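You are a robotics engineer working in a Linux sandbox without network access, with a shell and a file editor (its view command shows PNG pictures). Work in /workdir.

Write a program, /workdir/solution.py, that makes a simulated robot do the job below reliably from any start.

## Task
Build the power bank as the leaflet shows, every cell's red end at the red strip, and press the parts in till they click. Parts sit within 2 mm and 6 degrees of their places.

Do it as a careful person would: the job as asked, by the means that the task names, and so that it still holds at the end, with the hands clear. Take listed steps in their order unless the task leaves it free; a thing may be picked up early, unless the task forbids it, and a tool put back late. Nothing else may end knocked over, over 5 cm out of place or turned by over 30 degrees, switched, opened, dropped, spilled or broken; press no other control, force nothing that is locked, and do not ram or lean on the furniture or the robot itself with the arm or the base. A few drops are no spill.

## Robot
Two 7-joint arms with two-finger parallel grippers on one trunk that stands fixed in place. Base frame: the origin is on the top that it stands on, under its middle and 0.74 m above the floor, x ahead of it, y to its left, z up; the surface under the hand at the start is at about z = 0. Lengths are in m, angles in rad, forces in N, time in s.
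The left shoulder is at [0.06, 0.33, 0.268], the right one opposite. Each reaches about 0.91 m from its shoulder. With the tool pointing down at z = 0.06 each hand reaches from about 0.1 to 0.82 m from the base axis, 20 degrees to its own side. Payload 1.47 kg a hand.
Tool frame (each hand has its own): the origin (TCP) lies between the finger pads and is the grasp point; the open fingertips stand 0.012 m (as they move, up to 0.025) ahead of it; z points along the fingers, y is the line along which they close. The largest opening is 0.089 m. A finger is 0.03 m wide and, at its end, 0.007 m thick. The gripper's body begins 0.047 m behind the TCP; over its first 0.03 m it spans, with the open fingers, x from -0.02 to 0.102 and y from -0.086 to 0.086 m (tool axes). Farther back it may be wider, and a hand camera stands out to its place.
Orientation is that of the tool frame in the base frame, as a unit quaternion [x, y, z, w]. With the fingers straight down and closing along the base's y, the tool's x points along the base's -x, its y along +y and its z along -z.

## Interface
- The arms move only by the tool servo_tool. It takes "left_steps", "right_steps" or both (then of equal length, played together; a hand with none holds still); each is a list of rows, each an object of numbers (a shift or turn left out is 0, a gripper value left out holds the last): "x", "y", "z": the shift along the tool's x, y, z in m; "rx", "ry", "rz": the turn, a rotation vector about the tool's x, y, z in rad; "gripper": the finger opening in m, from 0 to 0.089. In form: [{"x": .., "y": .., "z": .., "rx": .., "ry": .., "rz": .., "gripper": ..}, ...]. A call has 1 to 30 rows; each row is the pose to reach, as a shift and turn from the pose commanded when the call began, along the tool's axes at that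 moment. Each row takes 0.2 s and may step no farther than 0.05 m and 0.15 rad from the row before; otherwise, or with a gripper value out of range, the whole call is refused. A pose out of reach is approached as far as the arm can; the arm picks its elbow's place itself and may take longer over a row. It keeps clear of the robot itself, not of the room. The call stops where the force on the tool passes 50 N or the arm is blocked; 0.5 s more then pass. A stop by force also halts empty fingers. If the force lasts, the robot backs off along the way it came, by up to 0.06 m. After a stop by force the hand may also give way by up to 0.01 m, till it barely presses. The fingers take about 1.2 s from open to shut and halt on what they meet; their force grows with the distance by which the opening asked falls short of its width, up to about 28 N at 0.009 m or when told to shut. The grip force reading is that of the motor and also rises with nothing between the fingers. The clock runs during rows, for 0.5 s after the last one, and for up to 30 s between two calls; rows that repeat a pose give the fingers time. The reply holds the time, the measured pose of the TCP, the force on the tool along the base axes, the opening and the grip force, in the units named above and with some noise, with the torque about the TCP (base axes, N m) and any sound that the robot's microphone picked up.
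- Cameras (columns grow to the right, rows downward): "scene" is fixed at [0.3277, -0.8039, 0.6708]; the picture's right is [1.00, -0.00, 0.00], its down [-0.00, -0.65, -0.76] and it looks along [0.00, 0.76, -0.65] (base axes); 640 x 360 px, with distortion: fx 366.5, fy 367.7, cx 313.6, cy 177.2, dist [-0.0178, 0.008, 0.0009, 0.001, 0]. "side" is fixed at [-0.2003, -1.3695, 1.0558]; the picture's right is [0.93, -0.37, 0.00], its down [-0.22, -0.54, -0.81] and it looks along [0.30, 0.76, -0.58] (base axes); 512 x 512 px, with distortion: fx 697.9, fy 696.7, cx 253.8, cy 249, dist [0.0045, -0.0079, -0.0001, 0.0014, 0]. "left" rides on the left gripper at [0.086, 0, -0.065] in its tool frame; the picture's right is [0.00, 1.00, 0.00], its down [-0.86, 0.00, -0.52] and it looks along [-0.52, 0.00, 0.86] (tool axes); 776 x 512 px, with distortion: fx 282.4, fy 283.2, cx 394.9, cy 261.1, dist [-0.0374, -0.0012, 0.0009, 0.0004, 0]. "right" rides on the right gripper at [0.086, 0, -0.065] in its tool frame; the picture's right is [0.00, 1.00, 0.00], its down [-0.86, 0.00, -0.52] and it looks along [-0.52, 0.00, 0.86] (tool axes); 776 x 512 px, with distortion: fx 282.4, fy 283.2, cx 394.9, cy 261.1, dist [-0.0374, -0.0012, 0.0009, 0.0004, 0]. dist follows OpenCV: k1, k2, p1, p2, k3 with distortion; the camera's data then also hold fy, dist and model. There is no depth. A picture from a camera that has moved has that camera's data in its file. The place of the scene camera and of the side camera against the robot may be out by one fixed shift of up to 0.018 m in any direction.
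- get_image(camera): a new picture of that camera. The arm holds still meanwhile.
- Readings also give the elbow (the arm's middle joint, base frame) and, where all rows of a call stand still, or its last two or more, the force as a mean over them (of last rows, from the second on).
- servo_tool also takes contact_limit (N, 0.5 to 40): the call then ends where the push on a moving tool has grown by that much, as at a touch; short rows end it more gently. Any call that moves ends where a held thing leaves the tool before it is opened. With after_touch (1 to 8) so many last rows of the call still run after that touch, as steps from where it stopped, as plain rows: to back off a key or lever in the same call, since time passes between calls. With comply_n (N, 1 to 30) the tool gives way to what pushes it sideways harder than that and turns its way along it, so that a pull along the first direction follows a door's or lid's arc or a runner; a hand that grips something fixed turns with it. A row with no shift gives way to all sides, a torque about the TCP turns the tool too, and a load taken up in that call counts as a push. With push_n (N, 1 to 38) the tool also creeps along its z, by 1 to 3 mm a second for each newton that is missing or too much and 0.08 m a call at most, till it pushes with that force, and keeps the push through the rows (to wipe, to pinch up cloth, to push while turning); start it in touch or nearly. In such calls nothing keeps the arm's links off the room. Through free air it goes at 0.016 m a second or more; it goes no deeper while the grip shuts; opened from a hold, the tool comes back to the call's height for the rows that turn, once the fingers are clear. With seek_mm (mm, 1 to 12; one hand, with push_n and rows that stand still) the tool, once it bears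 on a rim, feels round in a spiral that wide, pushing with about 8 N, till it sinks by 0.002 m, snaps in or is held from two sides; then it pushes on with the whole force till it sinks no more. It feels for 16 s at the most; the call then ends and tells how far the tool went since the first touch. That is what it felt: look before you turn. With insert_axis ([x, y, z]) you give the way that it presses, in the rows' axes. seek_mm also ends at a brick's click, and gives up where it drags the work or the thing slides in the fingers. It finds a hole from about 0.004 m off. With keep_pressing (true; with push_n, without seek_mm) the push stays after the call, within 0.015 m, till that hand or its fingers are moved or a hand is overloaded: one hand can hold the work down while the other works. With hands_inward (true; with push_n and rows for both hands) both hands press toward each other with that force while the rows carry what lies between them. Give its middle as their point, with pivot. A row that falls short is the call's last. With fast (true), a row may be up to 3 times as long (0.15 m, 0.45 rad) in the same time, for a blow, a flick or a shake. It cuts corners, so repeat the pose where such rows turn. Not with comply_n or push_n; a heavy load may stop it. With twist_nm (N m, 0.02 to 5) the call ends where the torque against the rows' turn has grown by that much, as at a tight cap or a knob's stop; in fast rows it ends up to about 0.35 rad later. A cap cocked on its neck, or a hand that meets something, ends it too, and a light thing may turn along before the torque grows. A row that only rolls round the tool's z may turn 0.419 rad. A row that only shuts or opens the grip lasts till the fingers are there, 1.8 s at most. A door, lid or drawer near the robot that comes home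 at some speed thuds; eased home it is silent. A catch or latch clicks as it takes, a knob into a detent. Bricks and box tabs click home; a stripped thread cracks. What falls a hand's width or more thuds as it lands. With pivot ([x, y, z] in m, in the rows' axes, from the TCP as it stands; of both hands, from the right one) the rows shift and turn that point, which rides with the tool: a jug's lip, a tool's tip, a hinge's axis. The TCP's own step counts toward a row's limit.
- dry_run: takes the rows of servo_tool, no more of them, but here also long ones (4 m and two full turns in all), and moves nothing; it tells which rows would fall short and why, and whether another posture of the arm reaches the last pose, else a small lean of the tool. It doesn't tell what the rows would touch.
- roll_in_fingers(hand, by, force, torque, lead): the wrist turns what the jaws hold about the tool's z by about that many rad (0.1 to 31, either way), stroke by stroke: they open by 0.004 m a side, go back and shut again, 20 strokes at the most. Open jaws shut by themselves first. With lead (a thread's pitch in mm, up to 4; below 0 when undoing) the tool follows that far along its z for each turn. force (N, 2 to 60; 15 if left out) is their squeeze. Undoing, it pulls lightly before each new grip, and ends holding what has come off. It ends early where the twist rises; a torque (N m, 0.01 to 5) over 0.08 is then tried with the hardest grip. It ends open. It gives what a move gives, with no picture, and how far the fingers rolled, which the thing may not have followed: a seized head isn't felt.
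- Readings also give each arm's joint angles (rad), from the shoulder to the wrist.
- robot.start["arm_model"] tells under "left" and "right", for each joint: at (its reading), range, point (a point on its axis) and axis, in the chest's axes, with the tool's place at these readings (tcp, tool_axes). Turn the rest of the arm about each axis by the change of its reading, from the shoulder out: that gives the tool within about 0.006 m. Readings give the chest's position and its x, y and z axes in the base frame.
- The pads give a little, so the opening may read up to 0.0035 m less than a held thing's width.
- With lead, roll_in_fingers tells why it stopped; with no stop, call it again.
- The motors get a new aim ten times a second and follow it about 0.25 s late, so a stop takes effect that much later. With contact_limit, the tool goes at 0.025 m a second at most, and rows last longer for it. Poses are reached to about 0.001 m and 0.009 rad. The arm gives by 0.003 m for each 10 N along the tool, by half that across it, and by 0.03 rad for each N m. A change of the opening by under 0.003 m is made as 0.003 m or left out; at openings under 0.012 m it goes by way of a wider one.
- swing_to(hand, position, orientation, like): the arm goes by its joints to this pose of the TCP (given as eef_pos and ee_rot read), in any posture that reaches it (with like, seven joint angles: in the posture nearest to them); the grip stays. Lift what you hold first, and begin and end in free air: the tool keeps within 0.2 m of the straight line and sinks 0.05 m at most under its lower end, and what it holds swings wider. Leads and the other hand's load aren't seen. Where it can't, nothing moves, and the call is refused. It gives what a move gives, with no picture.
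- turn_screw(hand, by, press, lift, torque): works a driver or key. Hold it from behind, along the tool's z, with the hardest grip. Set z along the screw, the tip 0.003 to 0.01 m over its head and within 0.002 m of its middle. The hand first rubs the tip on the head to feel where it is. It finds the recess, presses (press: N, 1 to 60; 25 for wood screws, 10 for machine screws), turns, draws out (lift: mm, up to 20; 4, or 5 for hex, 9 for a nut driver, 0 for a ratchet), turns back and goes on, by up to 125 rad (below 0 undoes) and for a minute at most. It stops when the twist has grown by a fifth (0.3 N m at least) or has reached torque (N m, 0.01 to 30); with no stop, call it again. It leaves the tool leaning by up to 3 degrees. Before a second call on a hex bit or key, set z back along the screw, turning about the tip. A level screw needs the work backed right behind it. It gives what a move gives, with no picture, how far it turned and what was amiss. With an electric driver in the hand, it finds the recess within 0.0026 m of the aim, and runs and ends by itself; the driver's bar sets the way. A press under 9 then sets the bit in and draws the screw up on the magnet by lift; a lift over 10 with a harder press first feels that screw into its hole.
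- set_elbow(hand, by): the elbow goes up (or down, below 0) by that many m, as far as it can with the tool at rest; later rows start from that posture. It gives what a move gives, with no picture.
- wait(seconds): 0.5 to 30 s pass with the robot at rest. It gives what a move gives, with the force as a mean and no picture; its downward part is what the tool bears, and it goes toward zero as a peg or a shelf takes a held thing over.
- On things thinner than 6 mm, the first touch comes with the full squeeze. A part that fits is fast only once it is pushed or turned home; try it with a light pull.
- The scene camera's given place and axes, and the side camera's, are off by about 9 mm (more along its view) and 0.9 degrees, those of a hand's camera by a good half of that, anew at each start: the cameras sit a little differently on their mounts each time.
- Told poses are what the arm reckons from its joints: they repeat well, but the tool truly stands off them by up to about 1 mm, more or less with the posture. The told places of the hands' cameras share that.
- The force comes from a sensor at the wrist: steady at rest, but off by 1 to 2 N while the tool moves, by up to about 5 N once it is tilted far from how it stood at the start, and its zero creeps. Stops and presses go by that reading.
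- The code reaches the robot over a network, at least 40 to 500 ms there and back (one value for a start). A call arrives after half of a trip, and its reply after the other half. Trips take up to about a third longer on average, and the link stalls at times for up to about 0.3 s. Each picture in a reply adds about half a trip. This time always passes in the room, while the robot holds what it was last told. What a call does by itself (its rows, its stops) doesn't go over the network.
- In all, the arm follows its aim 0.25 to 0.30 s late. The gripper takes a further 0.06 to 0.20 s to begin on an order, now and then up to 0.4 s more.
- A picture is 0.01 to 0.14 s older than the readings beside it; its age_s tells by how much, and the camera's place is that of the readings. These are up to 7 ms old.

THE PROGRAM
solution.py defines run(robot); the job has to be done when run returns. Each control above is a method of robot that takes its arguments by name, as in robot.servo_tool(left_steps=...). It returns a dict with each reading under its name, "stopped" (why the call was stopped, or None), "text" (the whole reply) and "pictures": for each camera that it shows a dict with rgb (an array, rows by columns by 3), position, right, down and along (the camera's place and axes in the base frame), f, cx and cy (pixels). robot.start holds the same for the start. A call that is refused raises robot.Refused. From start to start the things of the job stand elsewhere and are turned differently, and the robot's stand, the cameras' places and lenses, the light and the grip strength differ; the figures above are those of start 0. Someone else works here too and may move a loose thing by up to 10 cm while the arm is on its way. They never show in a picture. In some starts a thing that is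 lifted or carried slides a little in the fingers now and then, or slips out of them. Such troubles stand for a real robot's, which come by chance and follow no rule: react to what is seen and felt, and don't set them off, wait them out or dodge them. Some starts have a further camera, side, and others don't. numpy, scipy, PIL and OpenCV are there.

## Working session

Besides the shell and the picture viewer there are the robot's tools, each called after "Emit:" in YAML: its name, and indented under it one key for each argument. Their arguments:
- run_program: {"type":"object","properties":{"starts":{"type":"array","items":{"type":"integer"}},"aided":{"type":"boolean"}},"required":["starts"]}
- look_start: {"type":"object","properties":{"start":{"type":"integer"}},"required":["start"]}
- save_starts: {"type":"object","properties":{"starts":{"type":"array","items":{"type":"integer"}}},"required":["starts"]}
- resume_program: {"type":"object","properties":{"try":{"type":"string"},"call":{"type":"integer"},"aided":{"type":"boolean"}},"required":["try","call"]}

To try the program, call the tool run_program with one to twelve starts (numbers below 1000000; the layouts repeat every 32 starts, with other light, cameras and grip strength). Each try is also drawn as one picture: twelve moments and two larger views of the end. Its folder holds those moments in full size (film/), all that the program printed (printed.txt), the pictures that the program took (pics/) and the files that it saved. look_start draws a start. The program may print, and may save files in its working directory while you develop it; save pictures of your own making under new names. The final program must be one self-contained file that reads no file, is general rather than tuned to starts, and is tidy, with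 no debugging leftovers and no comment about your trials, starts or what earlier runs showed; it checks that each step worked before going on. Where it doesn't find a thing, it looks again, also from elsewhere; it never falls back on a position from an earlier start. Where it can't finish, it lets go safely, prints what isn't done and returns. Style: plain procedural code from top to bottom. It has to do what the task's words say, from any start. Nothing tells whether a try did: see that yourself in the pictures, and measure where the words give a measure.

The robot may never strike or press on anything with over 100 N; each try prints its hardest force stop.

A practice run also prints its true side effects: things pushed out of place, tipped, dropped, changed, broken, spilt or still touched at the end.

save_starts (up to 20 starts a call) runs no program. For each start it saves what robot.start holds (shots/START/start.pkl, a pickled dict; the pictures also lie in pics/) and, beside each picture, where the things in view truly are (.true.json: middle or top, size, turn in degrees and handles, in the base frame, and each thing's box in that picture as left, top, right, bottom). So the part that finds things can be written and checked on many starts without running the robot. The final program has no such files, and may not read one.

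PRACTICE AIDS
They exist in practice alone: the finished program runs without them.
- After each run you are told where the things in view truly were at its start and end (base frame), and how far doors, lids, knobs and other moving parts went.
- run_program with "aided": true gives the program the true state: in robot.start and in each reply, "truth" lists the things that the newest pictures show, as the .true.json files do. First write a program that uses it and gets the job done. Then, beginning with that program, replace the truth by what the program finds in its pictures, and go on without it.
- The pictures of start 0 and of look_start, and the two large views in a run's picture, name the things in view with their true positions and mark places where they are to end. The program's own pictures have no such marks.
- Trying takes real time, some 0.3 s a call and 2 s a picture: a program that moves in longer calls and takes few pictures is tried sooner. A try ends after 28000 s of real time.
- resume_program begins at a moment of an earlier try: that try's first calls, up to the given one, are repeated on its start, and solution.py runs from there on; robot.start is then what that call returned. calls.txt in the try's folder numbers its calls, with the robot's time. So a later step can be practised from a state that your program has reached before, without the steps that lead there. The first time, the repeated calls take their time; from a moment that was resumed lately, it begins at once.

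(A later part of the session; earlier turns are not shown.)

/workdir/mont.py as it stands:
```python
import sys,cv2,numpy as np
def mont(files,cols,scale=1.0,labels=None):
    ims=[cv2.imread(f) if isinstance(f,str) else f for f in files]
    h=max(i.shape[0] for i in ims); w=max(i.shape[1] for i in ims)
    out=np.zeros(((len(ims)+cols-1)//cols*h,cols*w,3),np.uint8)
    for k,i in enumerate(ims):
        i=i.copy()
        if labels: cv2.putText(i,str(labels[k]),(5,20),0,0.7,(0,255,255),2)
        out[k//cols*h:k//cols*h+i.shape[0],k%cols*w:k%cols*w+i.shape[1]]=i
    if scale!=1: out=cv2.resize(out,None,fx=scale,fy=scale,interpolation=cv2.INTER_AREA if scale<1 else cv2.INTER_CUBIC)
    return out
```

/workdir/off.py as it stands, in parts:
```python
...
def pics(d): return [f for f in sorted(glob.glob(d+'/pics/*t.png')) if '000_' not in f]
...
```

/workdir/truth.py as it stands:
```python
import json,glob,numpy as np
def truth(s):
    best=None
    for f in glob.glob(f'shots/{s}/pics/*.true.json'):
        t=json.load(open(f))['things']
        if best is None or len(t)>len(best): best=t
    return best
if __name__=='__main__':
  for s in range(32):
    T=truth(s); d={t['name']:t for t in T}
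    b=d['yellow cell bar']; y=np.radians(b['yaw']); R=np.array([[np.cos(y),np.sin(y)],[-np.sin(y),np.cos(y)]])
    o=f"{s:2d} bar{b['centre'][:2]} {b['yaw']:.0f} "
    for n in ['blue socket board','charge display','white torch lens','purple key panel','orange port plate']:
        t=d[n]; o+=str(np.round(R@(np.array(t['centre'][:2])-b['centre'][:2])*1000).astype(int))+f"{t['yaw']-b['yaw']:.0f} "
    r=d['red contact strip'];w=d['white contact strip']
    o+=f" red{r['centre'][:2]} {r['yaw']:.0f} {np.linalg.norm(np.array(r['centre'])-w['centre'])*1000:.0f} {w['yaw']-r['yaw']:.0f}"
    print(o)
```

```bash
cd /workdir/src && cat h_work.py
```

```text
# ---------------------------------------------------------------- handling a part

def holding(plan):
    width = plan["hold"]["width"]
    return abs(opening(plan["hand"]) - width) < min(max(width / 2, 2 * MM), 3 * MM)


def carried_over(plan, tool):
    """The pose above this one at which the held part clears the things on the table."""
    return raised(tool, CARRY_HEIGHT - box_corners(plan["part"][0], tool @ plan["held"])[:, 2].min())


def carry(plan, goal):
    """Takes the held part to a pose above the things; tells whether it arrived there."""
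    hand = plan["hand"]
    if not (rise(hand, carried_over(plan, world["aim"][hand])[2, 3], 0.02) and holding(plan)):
        return False
    return play(hand, way_to(hand, goal)) and holding(plan)


def sight_case(plan, view, least_marks, held=()):
    """Renews the case's place from this picture, as the arm's own errors change with its pose."""
    hand, clear = plan["hand"], unhidden(view)
    case = world["mean case"][hand]
    for name, place in [*held] + [(name, case @ seat) for name, seat in world["built"] if name in ("cell", "bar")]:
        blot(clear, view, box_corners(name, place))
    seen, numbers, _ = fit_case(view, case, 0.002, clear)
    note_case(plan, seen, numbers)
    if len(numbers) >= least_marks and distance(seen, case) < 3.5 * MM and abs(yaw_of(inverse(case) @ seen)) < 0.007:
        world["case"][hand] = flat(*seen[:2, 3], 0, yaw_of(seen))


def look_at_seat(plan):
    """Views the case with the hand turned as it will be at the seat, and with its camera over the marks in the bays."""
    hand, over = plan["hand"], carried_over(plan, plan["seated"])
    case = world["case"][hand] = world["mean case"][hand]
    beyond = max(apply(inverse(case) @ over, (0.086, 0, 0))[0] - 0.06, 0)
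    spots = [spot for spot in (pose(-beyond * case[:3, 0]) @ over, over) if suits(hand, spot, plan["posture"])]
    if any(travel(hand, spot, 0.089, plan["posture"]) for spot in spots):
        sight_case(plan, take_view(hand), 3)
        world["sighted"][hand] = (plan["posture"], plan["seated"])
    else:
        world["refused"].append((hand, plan["posture"], plan["seated"]))


def look_at_part(plan):
    """Brings the hand over the part and looks at it, from two places unless it was seen all round just now."""
    hand, hover, (name, place) = plan["hand"], plan["hover"], plan["part"]
    asides = [hover @ pose(shift) for shift in ((-0.07, 0, 0), (0, 0.06, 0), (0, -0.06, 0))]
    asides = [aside for aside in asides if awkwardness(hand, aside, 0.02) < 0.25 + awkwardness(hand, hover, 0.02)
              and suits(hand, aside, plan["posture"])]
    located, views = plan["part"] is world["located"], []
    for spot in [hover] if located else asides[:1] + [hover]:
        arrived = travel(hand, spot, max(plan["gap"], 0.06), plan["posture"])
        if arrived:
            views.append(take_view(hand))
    if not arrived:
        world["refused"].append((hand, plan["posture"], plan["tool"]))
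        return False
    if is_at(name, views, place) if located else look_closely(name, views, place):
        return True
    forget(plan["part"])
    if not look_round(name, place):
        world["ruled out"].append(plan["part"])
    return False


def approach(plan):
    near, close = (plan["tool"] @ pose((0, 0, -back)) for back in (0.045, 0.004))
    last = straight(close, plan["tool"] @ pose((0, 0, 0.003 * plan["hold"]["thin"])), 0.0015)
    return straight(world["aim"][plan["hand"]], near, 0.02), straight(near, close, 0.005) + last


def prepare(name, seat):
    """Chooses a part and a grasp, checks both on the spot and leaves the hand over it; gives that plan, or None."""
    searching, plan, seen = searches(name), None, False
    for _ in range(60):
        plan = choose_grasp(name, seat, plan)
        note_plan(name, plan)
        if plan is None:
            seen = False
            if next(searching, False):
                continue
            return None
        hand = plan["hand"]
        posture, sighted = world["sighted"].get(hand, (None, None))
        if plan["direct"] and name != "cell" and (posture != plan["posture"] or distance(sighted, plan["seated"]) > 0.04):
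            look_at_seat(plan)
        elif not seen or distance(plan["hover"], world["aim"][hand]) > 0.035 or plan["posture"] != world["posture"][hand]:
            seen = look_at_part(plan)
        elif can_reach(hand, sum(approach(plan), [])):
            return plan
        else:
            note("  no reach")
            world["refused"].append((hand, plan["posture"], plan["tool"]))
    return None


def close_on(plan):
    """Moves the open fingers in and shuts them on the part; tells whether they hold it."""
    hand, tool, hold = plan["hand"], plan["tool"], plan["hold"]
    down, last = approach(plan)
    set_fingers(hand, plan["gap"])
    arrived = play(hand, down)
    touched = arrived and not play(hand, last, contact_limit=4)
    if arrived and hold["thin"] and not touched:
        move(hand, tool)
    short = apply(inverse(measured(hand)), tool[:3, 3])
    note("  short", short * 1000, touched)
    if np.linalg.norm(short) < (3.5 if hold["thin"] else 2.5) * MM:
        if touched:
            move(hand, measured(hand) @ pose((0, 0, tip_reach(plan["gap"]) - tip_reach(hold["width"]))))
        set_fingers(hand, 0)
        plan["held"] = pose(apply(inverse(measured(hand)), tool[:3, 3]) * (1, 0, not (touched and hold["thin"]))) @ plan["held"]
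    if not holding(plan):
        note("  MISSED op %.1f" % (opening(hand) / MM))
        world["missed"].append(tool)
        let_go(plan)
    return holding(plan)


def let_go(plan, gap=None):
    hand = plan["hand"]
    set_fingers(hand, gap or plan["gap"])
    move(hand, world["aim"][hand] @ pose((0, 0, -0.035)), 0.008)


def only_measured(plan):
    """The lens and the key are only 1 mm longer than high: after a fall the fingers tell which way they lie."""
    name, width, place = plan["part"][0], plan["hold"]["width"], measured(plan["hand"]) @ plan["held"]
    if not world["unmeasured"] or width < 18 * MM:
        return False
    world["unmeasured"] = False
    note("  measured", "%.2f" % (opening(plan["hand"]) / MM), "for", width)
    if (opening(plan["hand"]) > 19.45 * MM) != (width > 19.5 * MM):
        place = way_round(name, place, [], world["last place"][name], ALIKE_TURNS[4:])
    elif not upright(place):
        return False
    world["located"] = (name, place)
    world["loose"].append(world["located"])
    let_go(plan)
    return True


def lift(plan):
    hand = plan["hand"]
    if not (move(hand, raised(world["aim"][hand], 0.03), 0.006) and holding(plan)):
        return False
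    return move(hand, hover_over(hand, carried_over(plan, world["aim"][hand]), 0), 0.015) and holding(plan)


def hand_over(plan):
    """Passes a part that lay on its side or back to the other hand, which takes it from above; tells whether that worked."""
    giver, taker, second = plan["hand"], other_hand(plan["hand"]), plan["hold"]["second"][1]
    if second is None:
        return False
    if world["posture"][taker]:
        change_posture(taker, 0)
        world["parked"][taker] = False
        park(taker)
    behind = pose((0, 0, -0.07))
    meeting = next((tools for tools in meeting_poses(plan, second)[:12] if can_reach(giver, arc(giver, tools[0]))
                    and can_reach(taker, arc(taker, tools[1] @ behind) + [tools[1]])), None)
    note("  meeting", meeting and [to_polar(h, t, 0) for h, t in zip((giver, taker), meeting)])
    if meeting is None or not (rise(giver, meeting[0][2, 3] + 0.03, 0.02) and carry(plan, meeting[0])):
        return False
    tool = measured(giver) @ plan["held"] @ second["grasp"]
    taking = dict(plan, hand=taker, posture=0, hold=dict(second, thin=False), tool=tool, held=inverse(second["grasp"]),
                  gap=second["width"] + 2 * FINGER_PLAY)
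    world["parked"][taker] = False
    taken = play(taker, arc(taker, tool @ behind), taking["gap"]) and holding(plan) and close_on(taking)
    note_handover(plan, taking, taken)
    if taken:
        let_go(plan)
        plan.update(taking)
    leaving = other_hand(plan["hand"])
    move(leaving, world["aim"][leaving] @ behind, 0.02)
    park(leaving)
    return taken and holding(plan)


def check_hold(plan):
    """From one picture over the seat: how the part lies in the fingers, and where the case stands."""
    hand, name, view = plan["hand"], plan["part"][0], take_view(plan["hand"])
    tool, guess = view["tool"], view["tool"] @ plan["held"]
    if name == "cell":
        reds = share_of("red", sample(colours_of(view), project(view, apply(guess, grid(flat(0, 0, 6, 0), (4, 30), 2) * MM))))
        if reds[:4].mean() > reds[-4:].mean() + 0.3:
            note("  reversed cell")
            plan["held"] = plan["held"] @ flat(0, 0, 0, np.pi)
            return False
    pitch = 1e-5 if name == "cell" else 0.015
    lengthwise = 1.5 if plan["part"] is world["located"] else 0.4 if THINGS[name]["half size"][0] > 80 else 0.9
    search, doubt = [5 * MM, 0, 3 * MM, 0, 3 * pitch, 0], np.array([lengthwise * MM, 0.4 * MM, 1.5 * MM, 0.003, pitch, 0.005])
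    place, support = fit_edges(name, [view], guess, tool @ pose((0, 0, 0.022)), search, doubt, 0)
    note_held(plan, inverse(tool) @ place, support)
    if support > (0.7 if np.linalg.norm(place[:3, 3] - guess[:3, 3]) < 2 * MM else 0.85):
        # The fingers centre the part; where it seems to lie aside, the camera does.
        plan["held"] = inverse(tool) @ place
        world["mount"][hand][0] -= plan["held"][1, 3] * (name not in ("cell", "cover"))
        plan["held"][1, 3] = 0
    sight_case(plan, view, 3 if name == "cell" else 8, [(name, guess)])
    return True


def push(hand, forces):
    """Pushes harder and harder till the part clicks."""
    for force in forces:
        if not world["clicks"]:
            play(hand, [world["aim"][hand]] * 3, push_n=force)
            note("  push", force, world["clicks"], "%.1f" % (measured(hand)[2, 3] / MM))


def work_in(plan, goal, free):
    """Lowers the part gently; where it meets a rim, wiggles it under a light push. Gives how far it stays too high."""
    hand, axes = plan["hand"], world["case"][plan["hand"]][:3, :2]
    proud = lambda: measured(hand)[2, 3] - goal[2, 3] - THINGS[plan["part"][0]].get("slack", 1.2) * MM
    move(hand, goal, 0.002, contact_limit=3)
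    note_in(plan, goal)
    for lengthwise, across in ((1.5, -2.8), (-1.5, 2.8), (2.5, -2.8), (-2.5, 2.8), (3.5, -2.8), (-3.5, 2.8)):
        if proud() < 0 or not holding(plan):
            break
        shifts = [(lengthwise * np.sin(phase), across * np.sin(4 * phase)) for phase in np.arange(1, 11) * np.pi / 10]
        play(hand, [pose(axes @ shift * MM) @ world["aim"][hand] for shift in shifts], push_n=3.5)
        note_in(plan, goal)
        give_way(hand, free, 2.5)
    return proud()


def put_in(plan, seat):
    """Takes the held part to its seat, lowers it and lets go; tells whether it went in."""
    hand, name, hold = plan["hand"], plan["part"][0], plan["hold"]
    note_seat(plan, seat)
    for offset in (0, 3, -3):
        if not (carry(plan, carried_over(plan, world["case"][hand] @ seat @ inverse(plan["held"]))) and check_hold(plan)):
            return False
        tipped = seat @ pose(turn=(0, THINGS[name].get("dip", 0), 0))
        seated = world["case"][hand] @ tipped @ inverse(plan["held"]) @ pose((offset * MM, 0, 0))
        goal = raised(seated, max(hold["rim"] * MM - lowest_fingertip(seated, hold["width"]), 0.5 * MM))
        entry = raised(seated, (40 + THINGS[name]["depth"]) * MM - seat[2, 3])
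        entry = raised(entry, max(goal[2, 3] + 4 * MM - entry[2, 3], 0))
        if not (move(hand, entry, 0.015) and holding(plan)):
            break
        free = force_on(hand)
        proud = work_in(plan, goal, free)
        if not holding(plan):
            break
        if hold["rim"] == 0 and proud < 1.5 * MM:
            push(hand, (16,) if proud < 0 else (16, 24))
        is_in = proud < 0 or world["clicks"] > 0
        if is_in:
            set_fingers(hand, hold["width"] + (0.0045 if name in ("board", "display") else 0.01))
        for _ in range(3):
            give_way(hand, free, 1.2)
        rise(hand, entry[2, 3] + 0.012 * is_in, 0.008 if is_in else 0.003)
        if is_in:
            return True
    return False


def set_down(plan, spots):
    """Sets the held part down at the first of these poses that the arm reaches; tells whether it did."""
    hand = plan["hand"]
    goals = [spot @ inverse(plan["held"]) for spot in spots]
    goal = next((goal for goal in goals if can_reach(hand, way_to(hand, carried_over(plan, goal)) + [goal])), None)
    note("  set down", goal if goal is None else goal[:3, 3] * 1000)
    if goal is None or not (carry(plan, carried_over(plan, goal)) and move(hand, raised(goal, 0.035), 0.015) and holding(plan)):
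        return False
    if move(hand, raised(goal, 0.007), 0.004, contact_limit=3):
        move(hand, raised(goal, -0.006), 0.001, contact_limit=2)
    placed = holding(plan)
    let_go(plan)
    return placed


def press_home(hand, name, seat):
    """Feels with shut fingers whether the part is down in its seat, and presses it till it clicks."""
    thing = THINGS[name]
    top = apply(world["case"][hand] @ seat, (thing.get("grip shift", 0) * MM, 0, thing.get("peak", 0) * MM + tip_reach(0)))
    heading = yaw_of(world["case"][hand]) + (ALONG_Y if name in ("cell", "plate") else ALONG_X)
    tool = min((pointing_down(*top, heading + flip) for flip in (0, np.pi)),
               key=lambda tool: awkwardness(hand, tool) + distance(tool, world["aim"][hand]))
    above = raised(tool, 0.035)
    if not (travel(hand, above) or travel(hand, above, posture=0)):
        return False
    set_fingers(hand, 0)
    move(hand, raised(tool, 0.012), 0.015)
    touched = not move(hand, raised(tool, -0.005), 0.002, contact_limit=3)
    proud = measured(hand)[2, 3] - tool[2, 3]
    note("  press", name, touched, "proud %.1f" % (proud / MM))
    if touched and proud < 4 * MM:
        push(hand, (14, 22, 30) if thing.get("clicks") else (10,))
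    flush = touched and abs(measured(hand)[2, 3] - tool[2, 3]) < 3.5 * MM and abs(proud) < 2.5 * MM
    move(hand, raised(tool, max(TRAVEL_HEIGHT - tool[2, 3], 0.04)), 0.02)
    note_after(hand, name, seat)
    return world["clicks"] > 0 if thing.get("clicks") else flush


# ---------------------------------------------------------------- the job

def seat_under(name, place):
    """The open seat in which the part lies, the right way round; or None."""
    for seat in open_seats(name):
        off = inverse(world["case"]["left"] @ seat) @ place
        if np.abs(off[:2, 3]).max() < 3 * MM and off[2, 3] < 5 * MM and off[1, 1] > 0.99 and off[2, 2] > 0.99:
            return seat
    return None


def put_aside(plan):
    """Sets down what is between the fingers, upright if it is held from above; tells whether it stands so."""
    hand, standing = plan["hand"], holding(plan) and from_above(plan["hold"])
    if not holding(plan):
        plan.update(hold=dict(plan["hold"], width=opening(hand)), gap=min(opening(hand) + 2 * FINGER_PLAY, 0.089))
    placed = set_down(plan, free_spots(plan, world["jig"][1] if from_above(plan["hold"]) else plan["part"][1])[:40:4])
    if holding(plan):
        world["refused"].append((hand, plan["posture"], plan["tool"]))
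        set_down(plan, [plan["part"][1]])
    return placed and standing


def build_in(name):
    """Puts such a part into an open seat and presses it home; gives that seat, or None."""
    world.update({"clicks": 0, "unmeasured": False, "refused": [], "missed": [], "ruled out": []})
    for _ in range(12):
        seat = open_seats(name)[0]
        plan = prepare(name, seat)
        if plan is None:
            return None
        forget(plan["part"])
        if "holder" in THINGS[name] and plan["part"] is not world["located"]:
            world["holders"].setdefault(name, flat(*plan["part"][1][:2, 3], 0, yaw_of(plan["part"][1])))
        gripped, placed = close_on(plan), False
        if gripped and only_measured(plan):
            continue
        ready = gripped and lift(plan) and (from_above(plan["hold"]) or hand_over(plan))
        before = None if gripped else plan["part"][1]
        if ready and plan["direct"] and put_in(plan, seat):
            if world["clicks"] or press_home(plan["hand"], name, seat):
                return seat
            before = world["case"][plan["hand"]] @ seat
        elif gripped and opening(plan["hand"]) > 1.5 * MM:
            placed = put_aside(plan)
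            if holding(plan):
                return None
        if before is None:
            before = world["last hold"][plan["hand"]] @ plan["held"]
        note("  look round", "placed" if placed else "LOST", before[:3, 3] * 1000)
        rise(plan["hand"], TRAVEL_HEIGHT)
        if placed:
            world["put aside"].append(name)
            world["loose"].append((name, flat(*before[:2, 3], THINGS[name]["depth"] * MM, yaw_of(before))))
        elif look_round(name, before):
            seat = seat_under(*world["located"])
            if seat is not None and (world["clicks"] or press_home(plan["hand"], name, seat)):
                world["loose"].pop()
                return seat
    return None


def press_again():
    """Presses the parts built in so far, the last first, till all that were heard to pop out have clicked again."""
    for name, seat in world["built"][::-1]:
        if world["popped"] and THINGS[name].get("clicks"):
            world["clicks"] = 0
            clicked = press_home(min(HANDS, key=world["parked"].get), name, seat)
            world["popped"] -= clicked


def run(robot):
    start_up(robot)
    if not find_case():
        print("Not done: I could not find the case.")
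        return
    find_loose_parts()
    for name, _ in STEPS:
        seat = build_in(name)
        if seat is None:
            print("Not done: the", name, "and the steps after it.")
            break
        world["built"].append((name, seat))
        press_again()
    for hand in HANDS:
        park(hand)
```

```bash
cd /workdir && for s in 52 48; do echo "=== $s"; grep -n "RESULT\|DROPPED\|TEST\|!!" runs/038_start$s/notes.txt | tail -30; done; tail -30 runs/038_start52/notes.txt | cut -c1-220
```

```text
=== 52
3:TEST B
16:RESULT red strip True call 110 t194
23:!! 128 right  stopped in row 13 (right hand): the held thing left the tool; the commanded pose is now the measured one
39:RESULT white strip True call 173 t279
50:RESULT cell True call 201 t322
55:DROPPED cell u 1.5 [ 320.3 -147.8   81.8]
62:RESULT cell True call 240 t387
73:RESULT cell True call 269 t433
84:RESULT cell True call 298 t478
89:DROPPED cell u -0.4 [  67.  -112.2   83.7]
102:RESULT cell True call 365 t595
113:RESULT cell True call 394 t638
124:RESULT cell True call 426 t694
129:!! 443 right right hand out of reach, approached as far as the arm can: row 6 (row 6: joint 3, 5 at its end (1 is at the shoulder); short by 0.009 m and 0.017 rad) None
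132:RESULT cell False call 454 t731
139:DROPPED bar u 0.2 [ 358.  -517.1   81.5]
161:RESULT bar True call 547 t867
166:DROPPED cover u -0.1 [ 440.5 -551.   104.3]
182:RESULT cover True call 607 t967
=== 48
3:TEST B
16:RESULT red strip True call 107 t173
30:RESULT white strip True call 141 t222
49:RESULT cell True call 196 t309
61:RESULT cell True call 227 t349
73:RESULT cell True call 257 t394
85:RESULT cell True call 288 t437
97:RESULT cell True call 321 t493
102:DROPPED cell u 1.0 [ 322.7 -133.1   83.5]
109:RESULT cell True call 360 t561
122:RESULT cell True call 392 t610
139:RESULT cell True call 446 t708
150:DROPPED bar u 0.5 [ 338.1 -301.    80.4]
164:!! 531 right stops so far: 1, the hardest at 50 N stopped in row 1 (right hand): the force on the tool passed its limit at 50 N (the readings are from after the stop); the commanded pose is now the measured one
327:RESULT bar False call 985 t1478
332:DROPPED cover u -0.2 [ 380.5 -413.4  104.7]
343:RESULT cover True call 1034 t1562
  short [-0.4 -0.  -1.5] True
  held [ 0.1  1.3  0.   0.  -0.   0.2] s0.69 op 18.0 true [-0.7  0.5 -0.7] 0 tilt 0
  case 2 [ 0.2  0.9  0.4 -0. ] view 86
  in above 1.9 [ 0.  -1.3  2.9 -0. ] [-1.8  2.2  0. ] call 534
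  in above 0.6 [-0.1 -0.9  1.6 -0. ] [-4.3  1.9  2.3] call 535
  press bar True proud 0.6
  push 14 1 60.3
  after true [-1.1 -1.6  0. ] 0 tilt 0
RESULT bar True call 547 t867
plan cover call 547 t867 right cost 20.7 w16 p0  [ 440.  -553.1   20. ] r441 tw2.0 lean 0.00 0.00
  close 0.035 [ 440.4 -551.7   23.5] -92 s0.99 ;
plan cover call 554 t876 right cost 20.2 w16 p0  [ 440.4 -551.7   23.5] r440 tw2.1 lean 0.00 0.00
  short [-0.5 -0.4 -0.1] False
DROPPED cover u -0.1 [ 440.5 -551.   104.3]
  look round LOST [ 440.5 -551.5   71.5]
  located cover s0.92 [ 441.8 -551.2   14.7] yaw -92 tilt 0 None view 90
  close 0 [ 441.5 -551.2   22.7] -92 s0.98 ;
plan cover call 578 t914 right cost 0.2 w16 p0  [ 441.5 -551.2   22.7] r441 tw2.1 lean 0.00 0.00
plan cover call 581 t930 right cost 0.2 w16 p0  [ 441.5 -551.2   22.7] r441 tw2.1 lean 0.00 0.00
  short [ 0.1 -0.3  0.1] False
  held [-2.5  0.6  3.7  0.1  0.6 -0. ] s0.61 op 15.9 
  case 0 [ 0.  0.  0. -0.] view 95
  in above 6.5 [-0.3  0.4  7.  -0.3] [-0.3 -0.5  0.1] call 592
  in above 1.4 [ 0.2 -1.   1.9 -0. ] [-3.8  2.4 -0.7] call 593
  push 16 0 73.2
  press cover True proud 0.9
  push 14 0 85.3
  push 22 1 84.2
  after 
RESULT cover True call 607 t967
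```

```bash
cd /workdir && cat sw.py off.py ed.py; ls runs/038_start52 | head
```

```text
from off import *
# sw.py cols half k run:view:x,y,z ...   crops round a base point
cols,half,k=int(sys.argv[1]),int(sys.argv[2]),float(sys.argv[3]);ims=[];lab=[]
for a in sys.argv[4:]:
    r,ns,w=a.split(':');V=loadrun(glob.glob('runs/%s'%r.replace('_','_start'))[0])
    for n in (range(*map(int,ns.split('-'))) if '-' in ns else [int(ns)]):
        v=V[n];im,_=crop(v,pose(np.array(eval(w))*MM),half,k,255);ims.append(im);lab.append('%s %d'%(r,n))
cv2.imwrite('v/m1.png',mont(ims,cols,1,lab))
import glob,json,re,os,sys,time,pickle
for f in ('a_head','k_things','b_arm','c_see','d_case','e_fit','e_loc','f_look','g_plan','h_work'):
    if os.path.exists(f'/workdir/src/{f}.py'): exec(open(f'/workdir/src/{f}.py').read())
from mont import mont
from truth import truth
np.set_printoptions(precision=1,suppress=True,linewidth=220)
NOM=np.eye(4);_a=np.radians(31.0)
def load(f,gap=.0888):
    p=json.load(open(f[:-4]+'.json'));hand='left' if 'left' in os.path.basename(f) else 'right'
    told=np.eye(4);told[:3]=np.column_stack([p[k] for k in ('right','down','along','position')])
    return dict(hand=hand,rgb=cv2.imread(f)[:,:,::-1].copy(),told=told,tool=told@inverse(NOM),gap=gap,focal=np.array([p['f'],p['fy']]),centre=np.array([p['cx'],p['cy']]),dist=np.array(p['dist'],float),file=f)
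_s=pickle.load(open('/workdir/shots/7/start.pkl','rb'));_p=_s['pictures']['right']
_t=np.eye(4);_t[:3]=np.column_stack([_p[k] for k in ('right','down','along','position')])
NOM=inverse(pose(_s['right_eef_pos'],Rotation.from_quat(_s['right_ee_rot']).as_rotvec()))@_t
def pics(d): return [f for f in sorted(glob.glob(d+'/pics/*t.png')) if '000_' not in f]
def bgr(v): return np.ascontiguousarray(v['rgb'][...,::-1])
NAMES={'red c':'red strip','white c':'white strip','blue':'board','charge':'display','orange':'plate','white t':'lens','purple':'key','green':'cell','yellow':'bar'}
def tposes(T):
    out=[]
    for t in T or []:
        n=[v for k,v in NAMES.items() if t['name'].startswith(k)]
        if n: out.append((n[0],flat(*t['centre'][:2],t['centre'][2] if n[0]=='cell' else THINGS[n[0]]['heights'][0]*MM,np.radians(t['yaw']))))
    return out
def loadrun(d):
    V=pickle.load(open(d+'/views.pkl','rb'));F=pics(d)
    for v,f in zip(V,F): v['rgb']=cv2.imread(f)[:,:,::-1].copy();v['file']=f
    V=V[:len(F)]
    world['mount']={h:np.zeros(6) for h in HANDS}
    world['table colour']={h:table_colour([v for v in V[:8] if v['hand']==h]) for h in HANDS}
    for v in V: world['mount'][v['hand']]=v['mount']
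    if d in DATA:
        if not os.path.exists(d+'/cal.pkl'):
            jig=find('jig',V[:8],(.28,0),(.2,.5))[0];C={}
            for h in HANDS:
                W=[v for v in V[8:18] if v['hand']==h]
                c=max((fit_case(W[0],fit_case(W[0],flat(*jig[:2,3],0,yaw_of(jig)+t),.014)[0],.003) for t in (0,np.pi)),key=lambda f:len(f[1]))[0]
                C[h]=calibrate(h,[(v,*fit_case(v,c,.003)[1:]) for v in W],c)
            pickle.dump((world['mount'],C),open(d+'/cal.pkl','wb'))
        world['mount'],world['case']=pickle.load(open(d+'/cal.pkl','rb'))
    return V
DATA=['runs/018_start26']+sorted(glob.glob('runs/019_*'))
def crop(v,P,half=50,k=3,gain=150):
    u=project(v,P[:3,3]).round().astype(int);i=np.clip(colours_of(v)*gain,0,255).astype(np.uint8)[...,::-1]
    i=cv2.copyMakeBorder(i,700,700,700,700,0)[700+u[1]-half:700+u[1]+half,700+u[0]-half:700+u[0]+half]
    return cv2.resize(i,None,fx=k,fy=k,interpolation=cv2.INTER_CUBIC),lambda p:(p-u+half+.5)*k-.5
LAST={}
def note_fit(name,seen,targets,P): LAST.update(seen=seen,targets=targets,P=P)
def drawfit(i,half=60,k=3,centre=None):
    v,_,_,pts,ac=LAST['seen'][i];t,sharp=LAST['targets'][i];P=LAST['P']
    im,f=crop(v,P if centre is None else centre,half,k);im=np.ascontiguousarray(im);px=project(v,apply(P,pts));e=t-(px*ac).sum(1)
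    for p,a,ee,s in zip(px,ac,e,sharp):
        cv2.circle(im,tuple((f(p)*16).astype(int)),20,(0,255,0) if s and abs(ee)<1.3 else (0,0,255),-1,cv2.LINE_AA,4)
    return im
SC=[]
def note_score(n,s,P): SC.append(s)
def drop(e):
    world['table colour']=e['tc'];world['mount']=e['mount'];v=e['views'][0];world['case']=v['case'];world['jig']=('jig',raised(v['case'][v['hand']],.013));world['loose']=list(v['loose']);world['built']=[];world['front']=world['jig'][1][0,3]+.08
    return [dict(v,rgb=cv2.imread(v['file'])[:,:,::-1].copy()) for v in e['views']]
def note(*a): print(*a)
def note_located(*a): pass
def note_close(*a): pass
def state(V,n):
    v=V[n];world.update(case=dict(v['case']),loose=list(v['loose']),built=list(v['built']),located=None,unmeasured=False,refused=[],missed=[],holders={},holds=world.get('holds',{}))
    world['jig']=('jig',raised(v['case']['left'],.013));world['front']=world['jig'][1][0,3]+.08;world['survey']=V[:8]
    world['aim']={h:v['tool'] for h in HANDS};world['posture']={h:0 for h in HANDS};world['parked']={h:False for h in HANDS}
def sub(f,a,b,n=None):
    s=open('/workdir/src/'+f).read();assert a in s,(f,a)
    open('/workdir/src/'+f,'w').write(s.replace(a,b))
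def between(f,a,b,new):
    s=open('/workdir/src/'+f).read();i=s.index(a);j=s.index(b,i) if b else len(s)
    open('/workdir/src/'+f,'w').write(s[:i]+new+s[j:])
calls.txt
film
film.png
log.txt
notes.txt
pics
printed.txt
solution.py
views.pkl
```

```bash
cd /workdir && sed -n 124,160p runs/038_start52/notes.txt | cut -c1-200; awk '/ mv 4(3[5-9]|4[0-9]|5[0-5]) /' runs/038_start52/log.txt | cut -c1-250
```

```text
RESULT cell True call 426 t694
plan cell call 426 t694 right cost 22.3 w65 p1  [  90.  -176.1   12. ] r155 tw-2.7 lean -0.13 0.25
  close 0.035 [  89.4 -177.     8.3] -75 s1.00 true [-0.8  0.8  0.7] 0 tilt ;
plan cell call 435 t718 right cost 21.8 w65 p1  [  89.4 -177.     8.3] r154 tw-2.7 lean -0.12 0.25
  short [ 0.7  0.2 -0.4] False
!! 443 right right hand out of reach, approached as far as the arm can: row 6 (row 6: joint 3, 5 at its end (1 is at the shoulder); short by 0.009 m and 0.017 rad) None
  set down None
  set down None
RESULT cell False call 454 t731
plan bar call 455 t734 right cost 21.3 w18 p0  [ 345.  -550.1   17. ] r360 tw-1.0 lean 0.00 0.00
  case 6 [-0.2 -0.7  0.2  0. ] view 75
plan bar call 461 t750 right cost 20.7 w18 p0  [ 345.  -550.1   17. ] r360 tw-1.0 lean 0.00 0.00
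  close 0.035 [ 344.4 -547.8   16.2] 88 s1.00 true [-0.2  0.4  1.3] 0 tilt 0;
plan bar call 468 t757 right cost 20.2 w18 p0  [ 344.4 -547.8   16.2] r358 tw-1.0 lean 0.00 0.00
  short [ 0.3 -0.3  0.6] False
DROPPED bar u 0.2 [ 358.  -517.1   81.5]
  look round LOST [ 358.  -517.5   59.2]
  located bar s0.96 [ 351.5 -517.    15.5] yaw -91 tilt 0 ('true', array([ 351., -517.,   16.]), -91.0, 0) view 78
  close 0 [ 351.8 -517.1   15.7] -91 s1.00 true [-0.1 -0.8  1.8] 0 tilt 0;
plan bar call 493 t793 right cost 10.9 w18 p0 FETCH z-1.0 [ 351.8 -517.1   15.7] r317 tw1.9 lean 0.00 0.00
plan bar call 496 t801 right cost 10.8 w18 p0 FETCH z-1.0 [ 351.8 -517.1   15.7] r317 tw1.9 lean 0.00 0.00
  short [-0.1 -0.3 -0.4] False
  set down [ 447.9 -165.9   25.6]
  look round placed [ 448.3 -232.2    2.3]
plan bar call 512 t826 right cost 20.2 w18 p0  [ 448.3 -232.2    3. ] r400 tw1.3 lean 0.00 0.00
  case 4 [ 0.1  0.8  0.2 -0.1] view 83
plan bar call 515 t828 right cost 20.3 w18 p0  [ 448.3 -232.2    3. ] r400 tw1.3 lean 0.00 0.00
  close 0.035 [ 450.1 -232.2    2.8] -90 s1.00 true [-0.2 -1.1  0.7] 0 tilt 0;
plan bar call 522 t835 right cost 20.2 w18 p0  [ 450.1 -232.2    2.8] r402 tw1.3 lean 0.00 0.00
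  short [-0.4 -0.  -1.5] True
  held [ 0.1  1.3  0.   0.  -0.   0.2] s0.69 op 18.0 true [-0.7  0.5 -0.7] 0 tilt 0
  case 2 [ 0.2  0.9  0.4 -0. ] view 86
  in above 1.9 [ 0.  -1.3  2.9 -0. ] [-1.8  2.2  0. ] call 534
  in above 0.6 [-0.1 -0.9  1.6 -0. ] [-4.3  1.9  2.3] call 535
  press bar True proud 0.6
  push 14 1 60.3
  after true [-1.1 -1.6  0. ] 0 tilt 0
 mv 437 r t719 at [  84.1 -135.5  109.7] miss [ 0.1 -0.2 -0.1 -1.8  3.   2.6] F [-0.2 -0.2  0.3] op 77.1    q -1.2 -0.1 2.8 2.5 3.1 -0.9 -0.2
 mv 438 r t720 at [  85.3 -160.8   67.9] miss [ 0.2 -0.3  0.2 -4.3  0.9 -0.2] F [-0.1 -0.3  0.5] op 77.1    q -1.4 -0.1 2.9 2.6 3.1 -0.7 -0.2
 mv 439 r t724 at [  88.3 -171.8   23.9] miss [ 0.1  0.7 -0.6 -1.3  1.5  1.1] F [-0.4 -0.3  0.2] op 77.1 {'contact_limit': 4}   q -1.4 -0.2 2.9 2.6 3.1 -0.6 -0.2
 mv 440 r t726 at [  88.2 -171.8   24.7] miss [-0.1  0.5  0.3  0.9 -2.8  1.5] F [-0.2 -0.2  0.6] op 64.8    q -1.4 -0.2 2.9 2.6 3.1 -0.6 -0.2
 mv 441 r t728 at [  88.5 -172.7   54.6] miss [ 0.3 -0.5  0.2  0.7 -2.3  1.2] F [-0.2 -0.1 -0.3] op 64.8    q -1.4 -0.1 2.9 2.6 3.1 -0.7 -0.2
 mv 442 r t729 at [  95.6 -137.2   84.1] miss [ 0.3 -0.2  0.3 -1.2 -0.8 -0.5] F [-0.2 -0.1 -0.2] op 64.8    q -1.4 -0.1 2.9 2.5 3.1 -0.8 -0.3
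 mv 443 r t731 at [ 212.4 -163.    83.6] miss [-107.5  113.3    1.1 -141.7   42.5  134.7] F [-0.2  0.2 -0.4] op 64.8   right hand out of reach, approached as far as the arm can: row 6 (row 6: joint 3, 5 at its end (1 is at the shoulder); short by 0.0
 mv 455 r t734 at [ 212.1 -162.9   83.6] miss [-0.3  0.1  0.9 -1.3 -1.3  2.9] F [-0.1  0.2  0.1] op 80.1    q -2.1 -0.1 3.0 2.5 3.1 -0.7 -0.7
```

```bash
cd /workdir && sed -n 140,215p runs/038_start48/notes.txt | cut -c1-200
```

```text
plan bar call 446 t708 right cost 20.8 w18 p0  [ 280.  -404.6   17. ] r232 tw1.8 lean 0.00 0.00
  case 4 [ 0.3 -0.3  0.1 -0.1] view 73
plan bar call 449 t714 right cost 20.6 w18 p0  [ 280.  -404.6   17. ] r232 tw1.8 lean 0.00 0.00
  close 0.035 [ 276.8 -405.6   16.3] 85 s1.00 true [ 0.6 -0.2  1.2] 0 tilt 0;
plan bar call 456 t721 right cost 22.6 w18 p1  [ 276.8 -405.6   16.3] r230 tw-1.3 lean 0.00 0.00
  case 4 [ 0.5  0.4  0.1 -0. ] view 76
plan bar call 461 t738 right cost 20.9 w18 p1  [ 276.8 -405.6   16.3] r230 tw-1.3 lean 0.00 0.00
  close 0.035 [ 277.5 -406.3   16.5] 85 s1.00 true [1.2 0.6 1. ] 0 tilt 0;
plan bar call 468 t744 right cost 20.2 w18 p1  [ 277.5 -406.3   16.5] r230 tw-1.3 lean 0.00 0.00
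  short [ 0.2  0.1 -0.4] False
DROPPED bar u 0.5 [ 338.1 -301.    80.4]
  look round LOST [ 338.2 -301.2   59.1]
  located bar s0.95 [ 317.2 -299.1   11.9] yaw -93 tilt 4 ('true', array([ 318., -299.,   12.]), -93.0, 176) view 79
plan bar call 495 t785 right cost 2.1 w18 p0  [ 317.2 -299.2   13.4] r259 tw1.4 lean 0.07 -0.03
  case 4 [ 0.2 -0.3  0.1 -0. ] view 83
plan bar call 498 t794 right cost 2.0 w18 p0  [ 317.2 -299.2   13.4] r259 tw1.4 lean 0.07 -0.03
plan bar call 502 t799 right cost 1.8 w18 p0  [ 317.2 -299.2   13.4] r259 tw1.4 lean 0.07 -0.03
  short [ 0.3 -0.3  7.3] True
  MISSED op 29.6
  look round LOST [ 317.2 -299.2   13.4]
  located bar s0.96 [ 317.2 -299.1   11.5] yaw -93 tilt 4 ('true', array([ 318., -299.,   12.]), -93.0, 176) view 85
plan bar call 522 t829 right cost 10.2 w18 p0  [ 317.2 -299.2   13. ] r259 tw1.4 lean 0.07 -0.02
plan bar call 525 t839 right cost 10.0 w18 p0  [ 317.2 -299.2   13. ] r259 tw1.4 lean 0.07 -0.02
  short [-0.1  0.6  1.9] True
!! 531 right stops so far: 1, the hardest at 50 N stopped in row 1 (right hand): the force on the tool passed its limit at 50 N (the readings are from after the stop); the commanded pose is now the me
  MISSED op 0.0
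  look round LOST [ 317.2 -299.2   13. ]
  located bar s0.96 [ 323.6 -299.6   11.6] yaw -93 tilt 176 ('true', array([ 324., -299.,   12.]), -93.0, 176) view 90
plan bar call 547 t873 right cost 11.8 w18 p0 FETCH z-1.0 [ 323.6 -299.7   13.1] r276 tw1.2 lean 0.06 -0.04
plan bar call 550 t884 right cost 11.5 w18 p0 FETCH z-1.0 [ 323.6 -299.7   13.1] r276 tw1.2 lean 0.06 -0.04
  short [ 0.3 -0.1 -0.6] False
  set down [424.  -87.6  26.4]
  look round placed [ 424.4 -131.8    3.2]
plan bar call 566 t907 right cost 20.2 w18 p0  [ 424.4 -131.8    3. ] r415 tw1.1 lean 0.00 0.00
  close 0.035 [ 423.9 -131.5    2.6] -90 s1.00 true [-0.5  1.1  0.9] 0 tilt 180;
plan bar call 572 t911 right cost 20.2 w18 p0  [ 423.9 -131.5    2.6] r415 tw1.1 lean 0.00 0.00
  short [-0.4 -0.7 -1.5] True
  held [-0.  -0.8 -0.9 -0.   0.4 -0.1] s1.00 op 17.9 true [-0.8  0.4 -0.5] 0 tilt 180
  case 2 [-0.1  0.5  0.1  0. ] view 97
  in above 0.4 [ 0.2  0.5  0.9 -0. ] [1.6 0.3 1. ] call 584
  press bar True proud -0.3
  push 14 0 60.2
  push 22 0 60.1
  push 30 0 60.0
  after true [-0.3  1.8  0. ] 0 tilt 180
  look round LOST [ 319.2 -102.3   36.5]
  located bar s0.98 [ 320.  -102.1   35. ] yaw -90 tilt 0 ('true', array([ 321., -102.,   35.]), -90.0, 180) view 99
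  close 0 [ 320.  -102.2   35.2] -90 s1.00 true [-0.2  1.   1.3] 0 tilt 180;
  press bar True proud -0.3
  push 14 0 60.3
  push 22 0 60.2
  push 30 0 60.1
  after true [-1.3  1.8  0. ] 0 tilt 180
plan bar call 620 t981 right cost 9.8 w18 p0  [ 320.  -102.2   35.2] r346 tw0.8 lean 0.00 0.00
plan bar call 624 t983 right cost 9.9 w18 p0  [ 320.  -102.2   35.2] r346 tw0.8 lean 0.00 0.00
  short [ 0.1 -0.4  1.2] True
  held [-0.2  0.2 -0.4  0.   0.1 -0.1] s1.00 op 17.9 true [-0.2  0.5  0.1] 0 tilt 180
  case 2 [0.1 0.5 0.  0. ] view 105
  in above 2.0 [-0.3 -0.3  2.6 -0.1] [0.3 0.1 0.1] call 636
  in above -0.4 [ 1.   0.8  0.2 -0.1] [ 1.9 -1.5  1.3] call 637
  press bar True proud -0.4
  push 14 0 60.2
  push 22 0 59.9
  push 30 0 59.8
  after true [0.7 0.8 0. ] 0 tilt 180
  look round LOST [ 319.2 -102.3   36.5]
  located bar s0.98 [ 319.7 -103.3   35. ] yaw -90 tilt 1 ('true', array([ 320., -103.,   35.]), -90.0, 180) view 107
  close 0 [ 319.8 -103.4   35.1] -90 s0.99 true [-0.4  0.2  1.4] 0 tilt 180;
  press bar True proud -0.3
  push 14 0 60.3
  push 22 0 59.7
  push 30 0 59.6
  after true [0.7 1.8 0. ] 0 tilt 180
plan bar call 673 t1055 right cost 10.1 w18 p0  [ 319.8 -103.4   35.1] r345 tw0.9 lean 0.00 0.00
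plan bar call 677 t1057 right cost 10.2 w18 p0  [ 319.8 -103.4   35.1] r345 tw0.9 lean 0.00 0.00
  short [ 0.3 -0.1  1.4] True
```

```bash
cd /workdir && export OMP_NUM_THREADS=1; awk '/ mv (50[3-9]|52[5-9]|53[0-3]) /' runs/038_start48/log.txt | cut -c1-200; python3 sw.py 4 130 1.6 038_48:74-76:277,-405,15 038_48:79-83:318,-299,12 038_48:95-97:424,-131,3 
```

```text
 mv 504 r t800 at [ 314.8 -306.5  120.3] miss [-0.4 -0.   0.5  0.3  2.2  0.4] F [ 0.3  0.  -0.2] op 29.6    q -0.1 -0.6 0.2 2.9 0.2 0.8 -1.6
 mv 505 r t801 at [ 316.  -303.8   79.8] miss [-0.  -0.1 -0.2 -0.9  4.1  1.9] F [ 0.  -0.1  0. ] op 29.6    q -0.1 -0.5 0.2 3.0 0.3 0.7 -1.6
 mv 506 r t804 at [ 317.  -301.5   42.4] miss [ 0.2 -1.  10.2  0.4  2.8 -1. ] F [ 0.3  0.  -0.3] op 29.6 {'contact_limit': 4} STOP  q -0.1 -0.3 0.2 3.0 0.3 0.4 -1.7
 mv 507 r t805 at [ 317.2 -301.5   42.6] miss [ 0.2  0.   0.2 -0.  -0.  -0. ] F [-0.1  0.1 -0.4] op 29.6    q -0.1 -0.3 0.2 3.0 0.3 0.4 -1.7
 mv 508 r t806 at [ 315.7 -303.9   78.1] miss [-0.8  0.   0.7 -0.1 -2.8 -0.1] F [ 0.5 -0.1 -0.3] op 29.6    q -0.1 -0.5 0.2 3.0 0.3 0.6 -1.6
 mv 509 r t807 at [ 315.2 -303.7  110.4] miss [-1.2  0.2  0.4 -1.6 -3.7  1.3] F [ 0.3 -0.2 -0.5] op 29.6    q -0.1 -0.6 0.2 2.9 0.2 0.8 -1.6
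 mv 527 r t841 at [ 315.7 -306.8  119.4] miss [-0.   0.1 -0.1 -1.3 -2.3  1.4] F [ 0.2  0.4 -0.1] op 29.9    q -0.2 -0.6 0.2 2.9 0.3 0.8 -1.7
 mv 528 r t842 at [ 316.1 -304.1   79.1] miss [-0.2 -0.1 -0.5 -1.6 -0.1  1.9] F [ 0.1 -0.2 -0.3] op 29.9    q -0.1 -0.5 0.2 3.0 0.3 0.7 -1.7
 mv 529 r t845 at [ 316.2 -300.8   36.6] miss [-0.7 -0.2  4.9 -0.3 -4.5  3.1] F [0.  0.7 1.6] op 29.9 {'contact_limit': 4} STOP  q -0.1 -0.3 0.3 3.0 0.4 0.4 -1.7
 mv 530 r t846 at [ 316.3 -300.9   36.7] miss [ 0.1 -0.1 -0.1 -1.4  1.5  0. ] F [-0.2  0.7  1.6] op 29.9    q -0.1 -0.3 0.2 3.0 0.4 0.4 -1.7
 mv 531 r t848 at [ 316.7 -301.3   37.3] miss [ 0.5 -0.5  0.5 -1.1  1.2  0. ] F [ 0.3 -0.3 -0.3] op 0.0  STOP stops so far: 1, the hardest at 50 N q -0.1 -0.3 0.2 3.0 0.3 0.4 -1.7
 mv 532 r t849 at [ 316.8 -301.3   37.2] miss [ 0.1  0.  -0.1 -0.   0.1 -1.4] F [ 0.1  0.  -0.1] op 29.9   stops so far: 1, the hardest at 50 N q -0.1 -0.3 0.2 3.0 0.3 0.4 -1.7
 mv 533 r t851 at [ 316.1 -303.9   72.4] miss [-0.1 -0.1  0.2  2.8 -0.  -1.1] F [-0.1  0.1 -0.1] op 29.9   stops so far: 1, the hardest at 50 N q -0.1 -0.5 0.2 3.0 0.3 0.6 -1.7
```

View /workdir/v/m1.png

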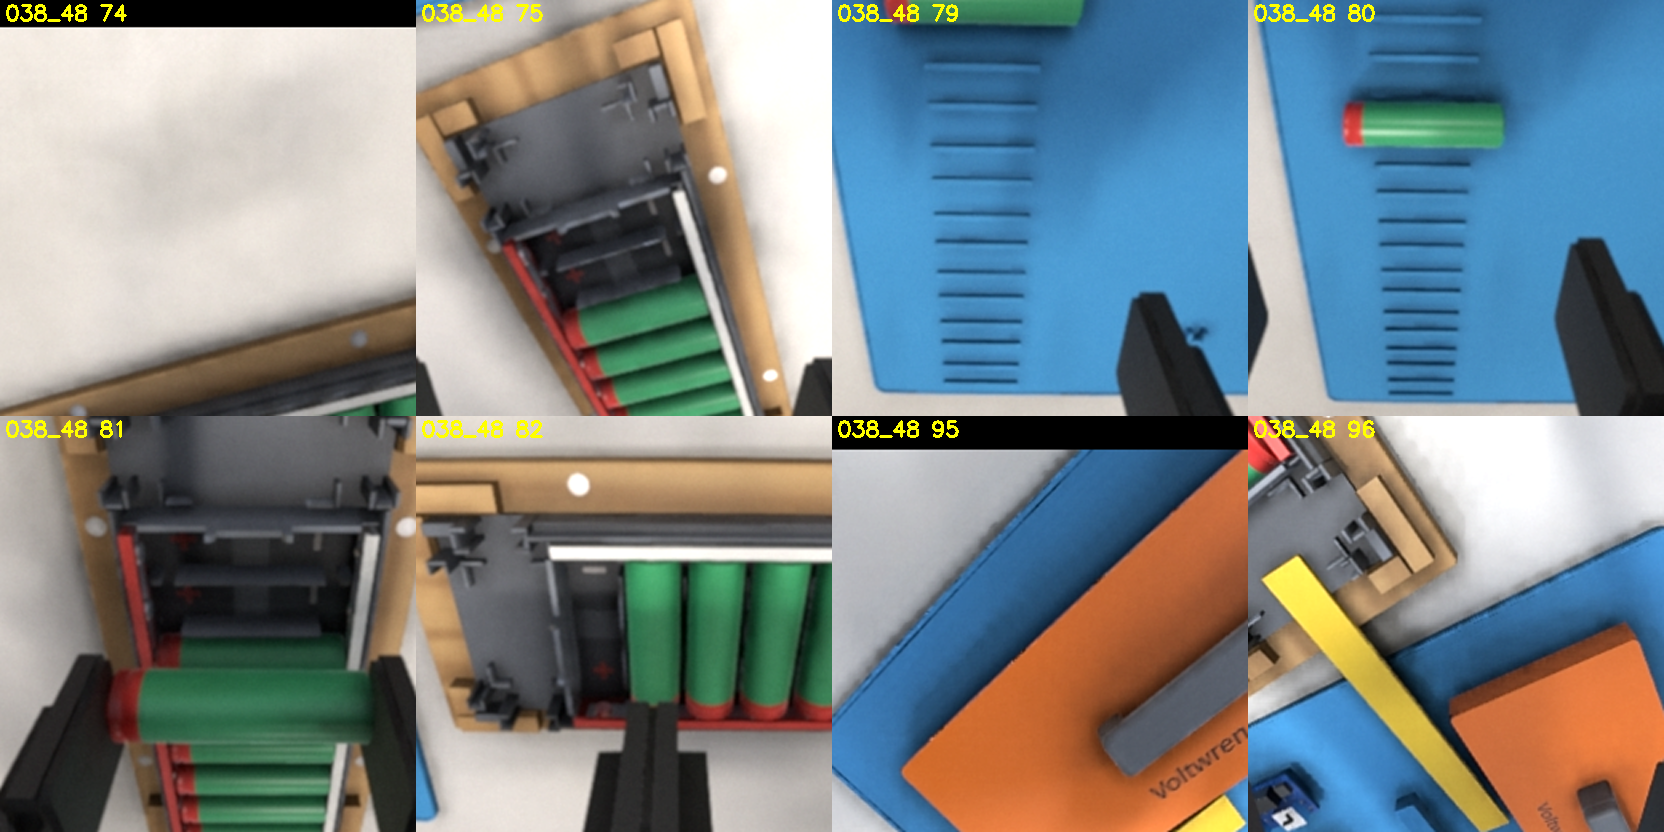

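```bash
cd /workdir && export OMP_NUM_THREADS=1; ls runs/038_start48/pics | sed -n '1,22p' | tr '\n' ' '; python3 - <<'E'
s=open('off.py').read()
s=s.replace("def pics(d): return [f for f in sorted(glob.glob(d+'/pics/*t.png')) if '000_' not in f]","def pics(d): return [f for f in sorted(glob.glob(d+'/pics/*t.png'),key=lambda f:int(os.path.basename(f).split('_')[0])) if int(os.path.basename(f).split('_')[0])]")
s=s.replace("holders={},","holders={},**{'put aside':[],'mean case':dict(v['case']),'last place':{},'ruled out':[]},")
open('off.py','w').write(s)
E
python3 sw.py 4 130 1.6 038_48:74-76:277,-405,15 038_48:79-83:318,-299,12 038_48:95-97:424,-131,3 
```

```text
000_left.json 000_left.png 000_right.json 000_right.png 000_scene.json 000_scene.png 000_side.json 000_side.png 009_left.json 009_left.png 012_left.json 012_left.png 016_left.json 016_left.png 019_left.json 019_left.png 025_right.json 025_right.png 029_right.json 029_right.png 032_right.json 032_right.png 
```

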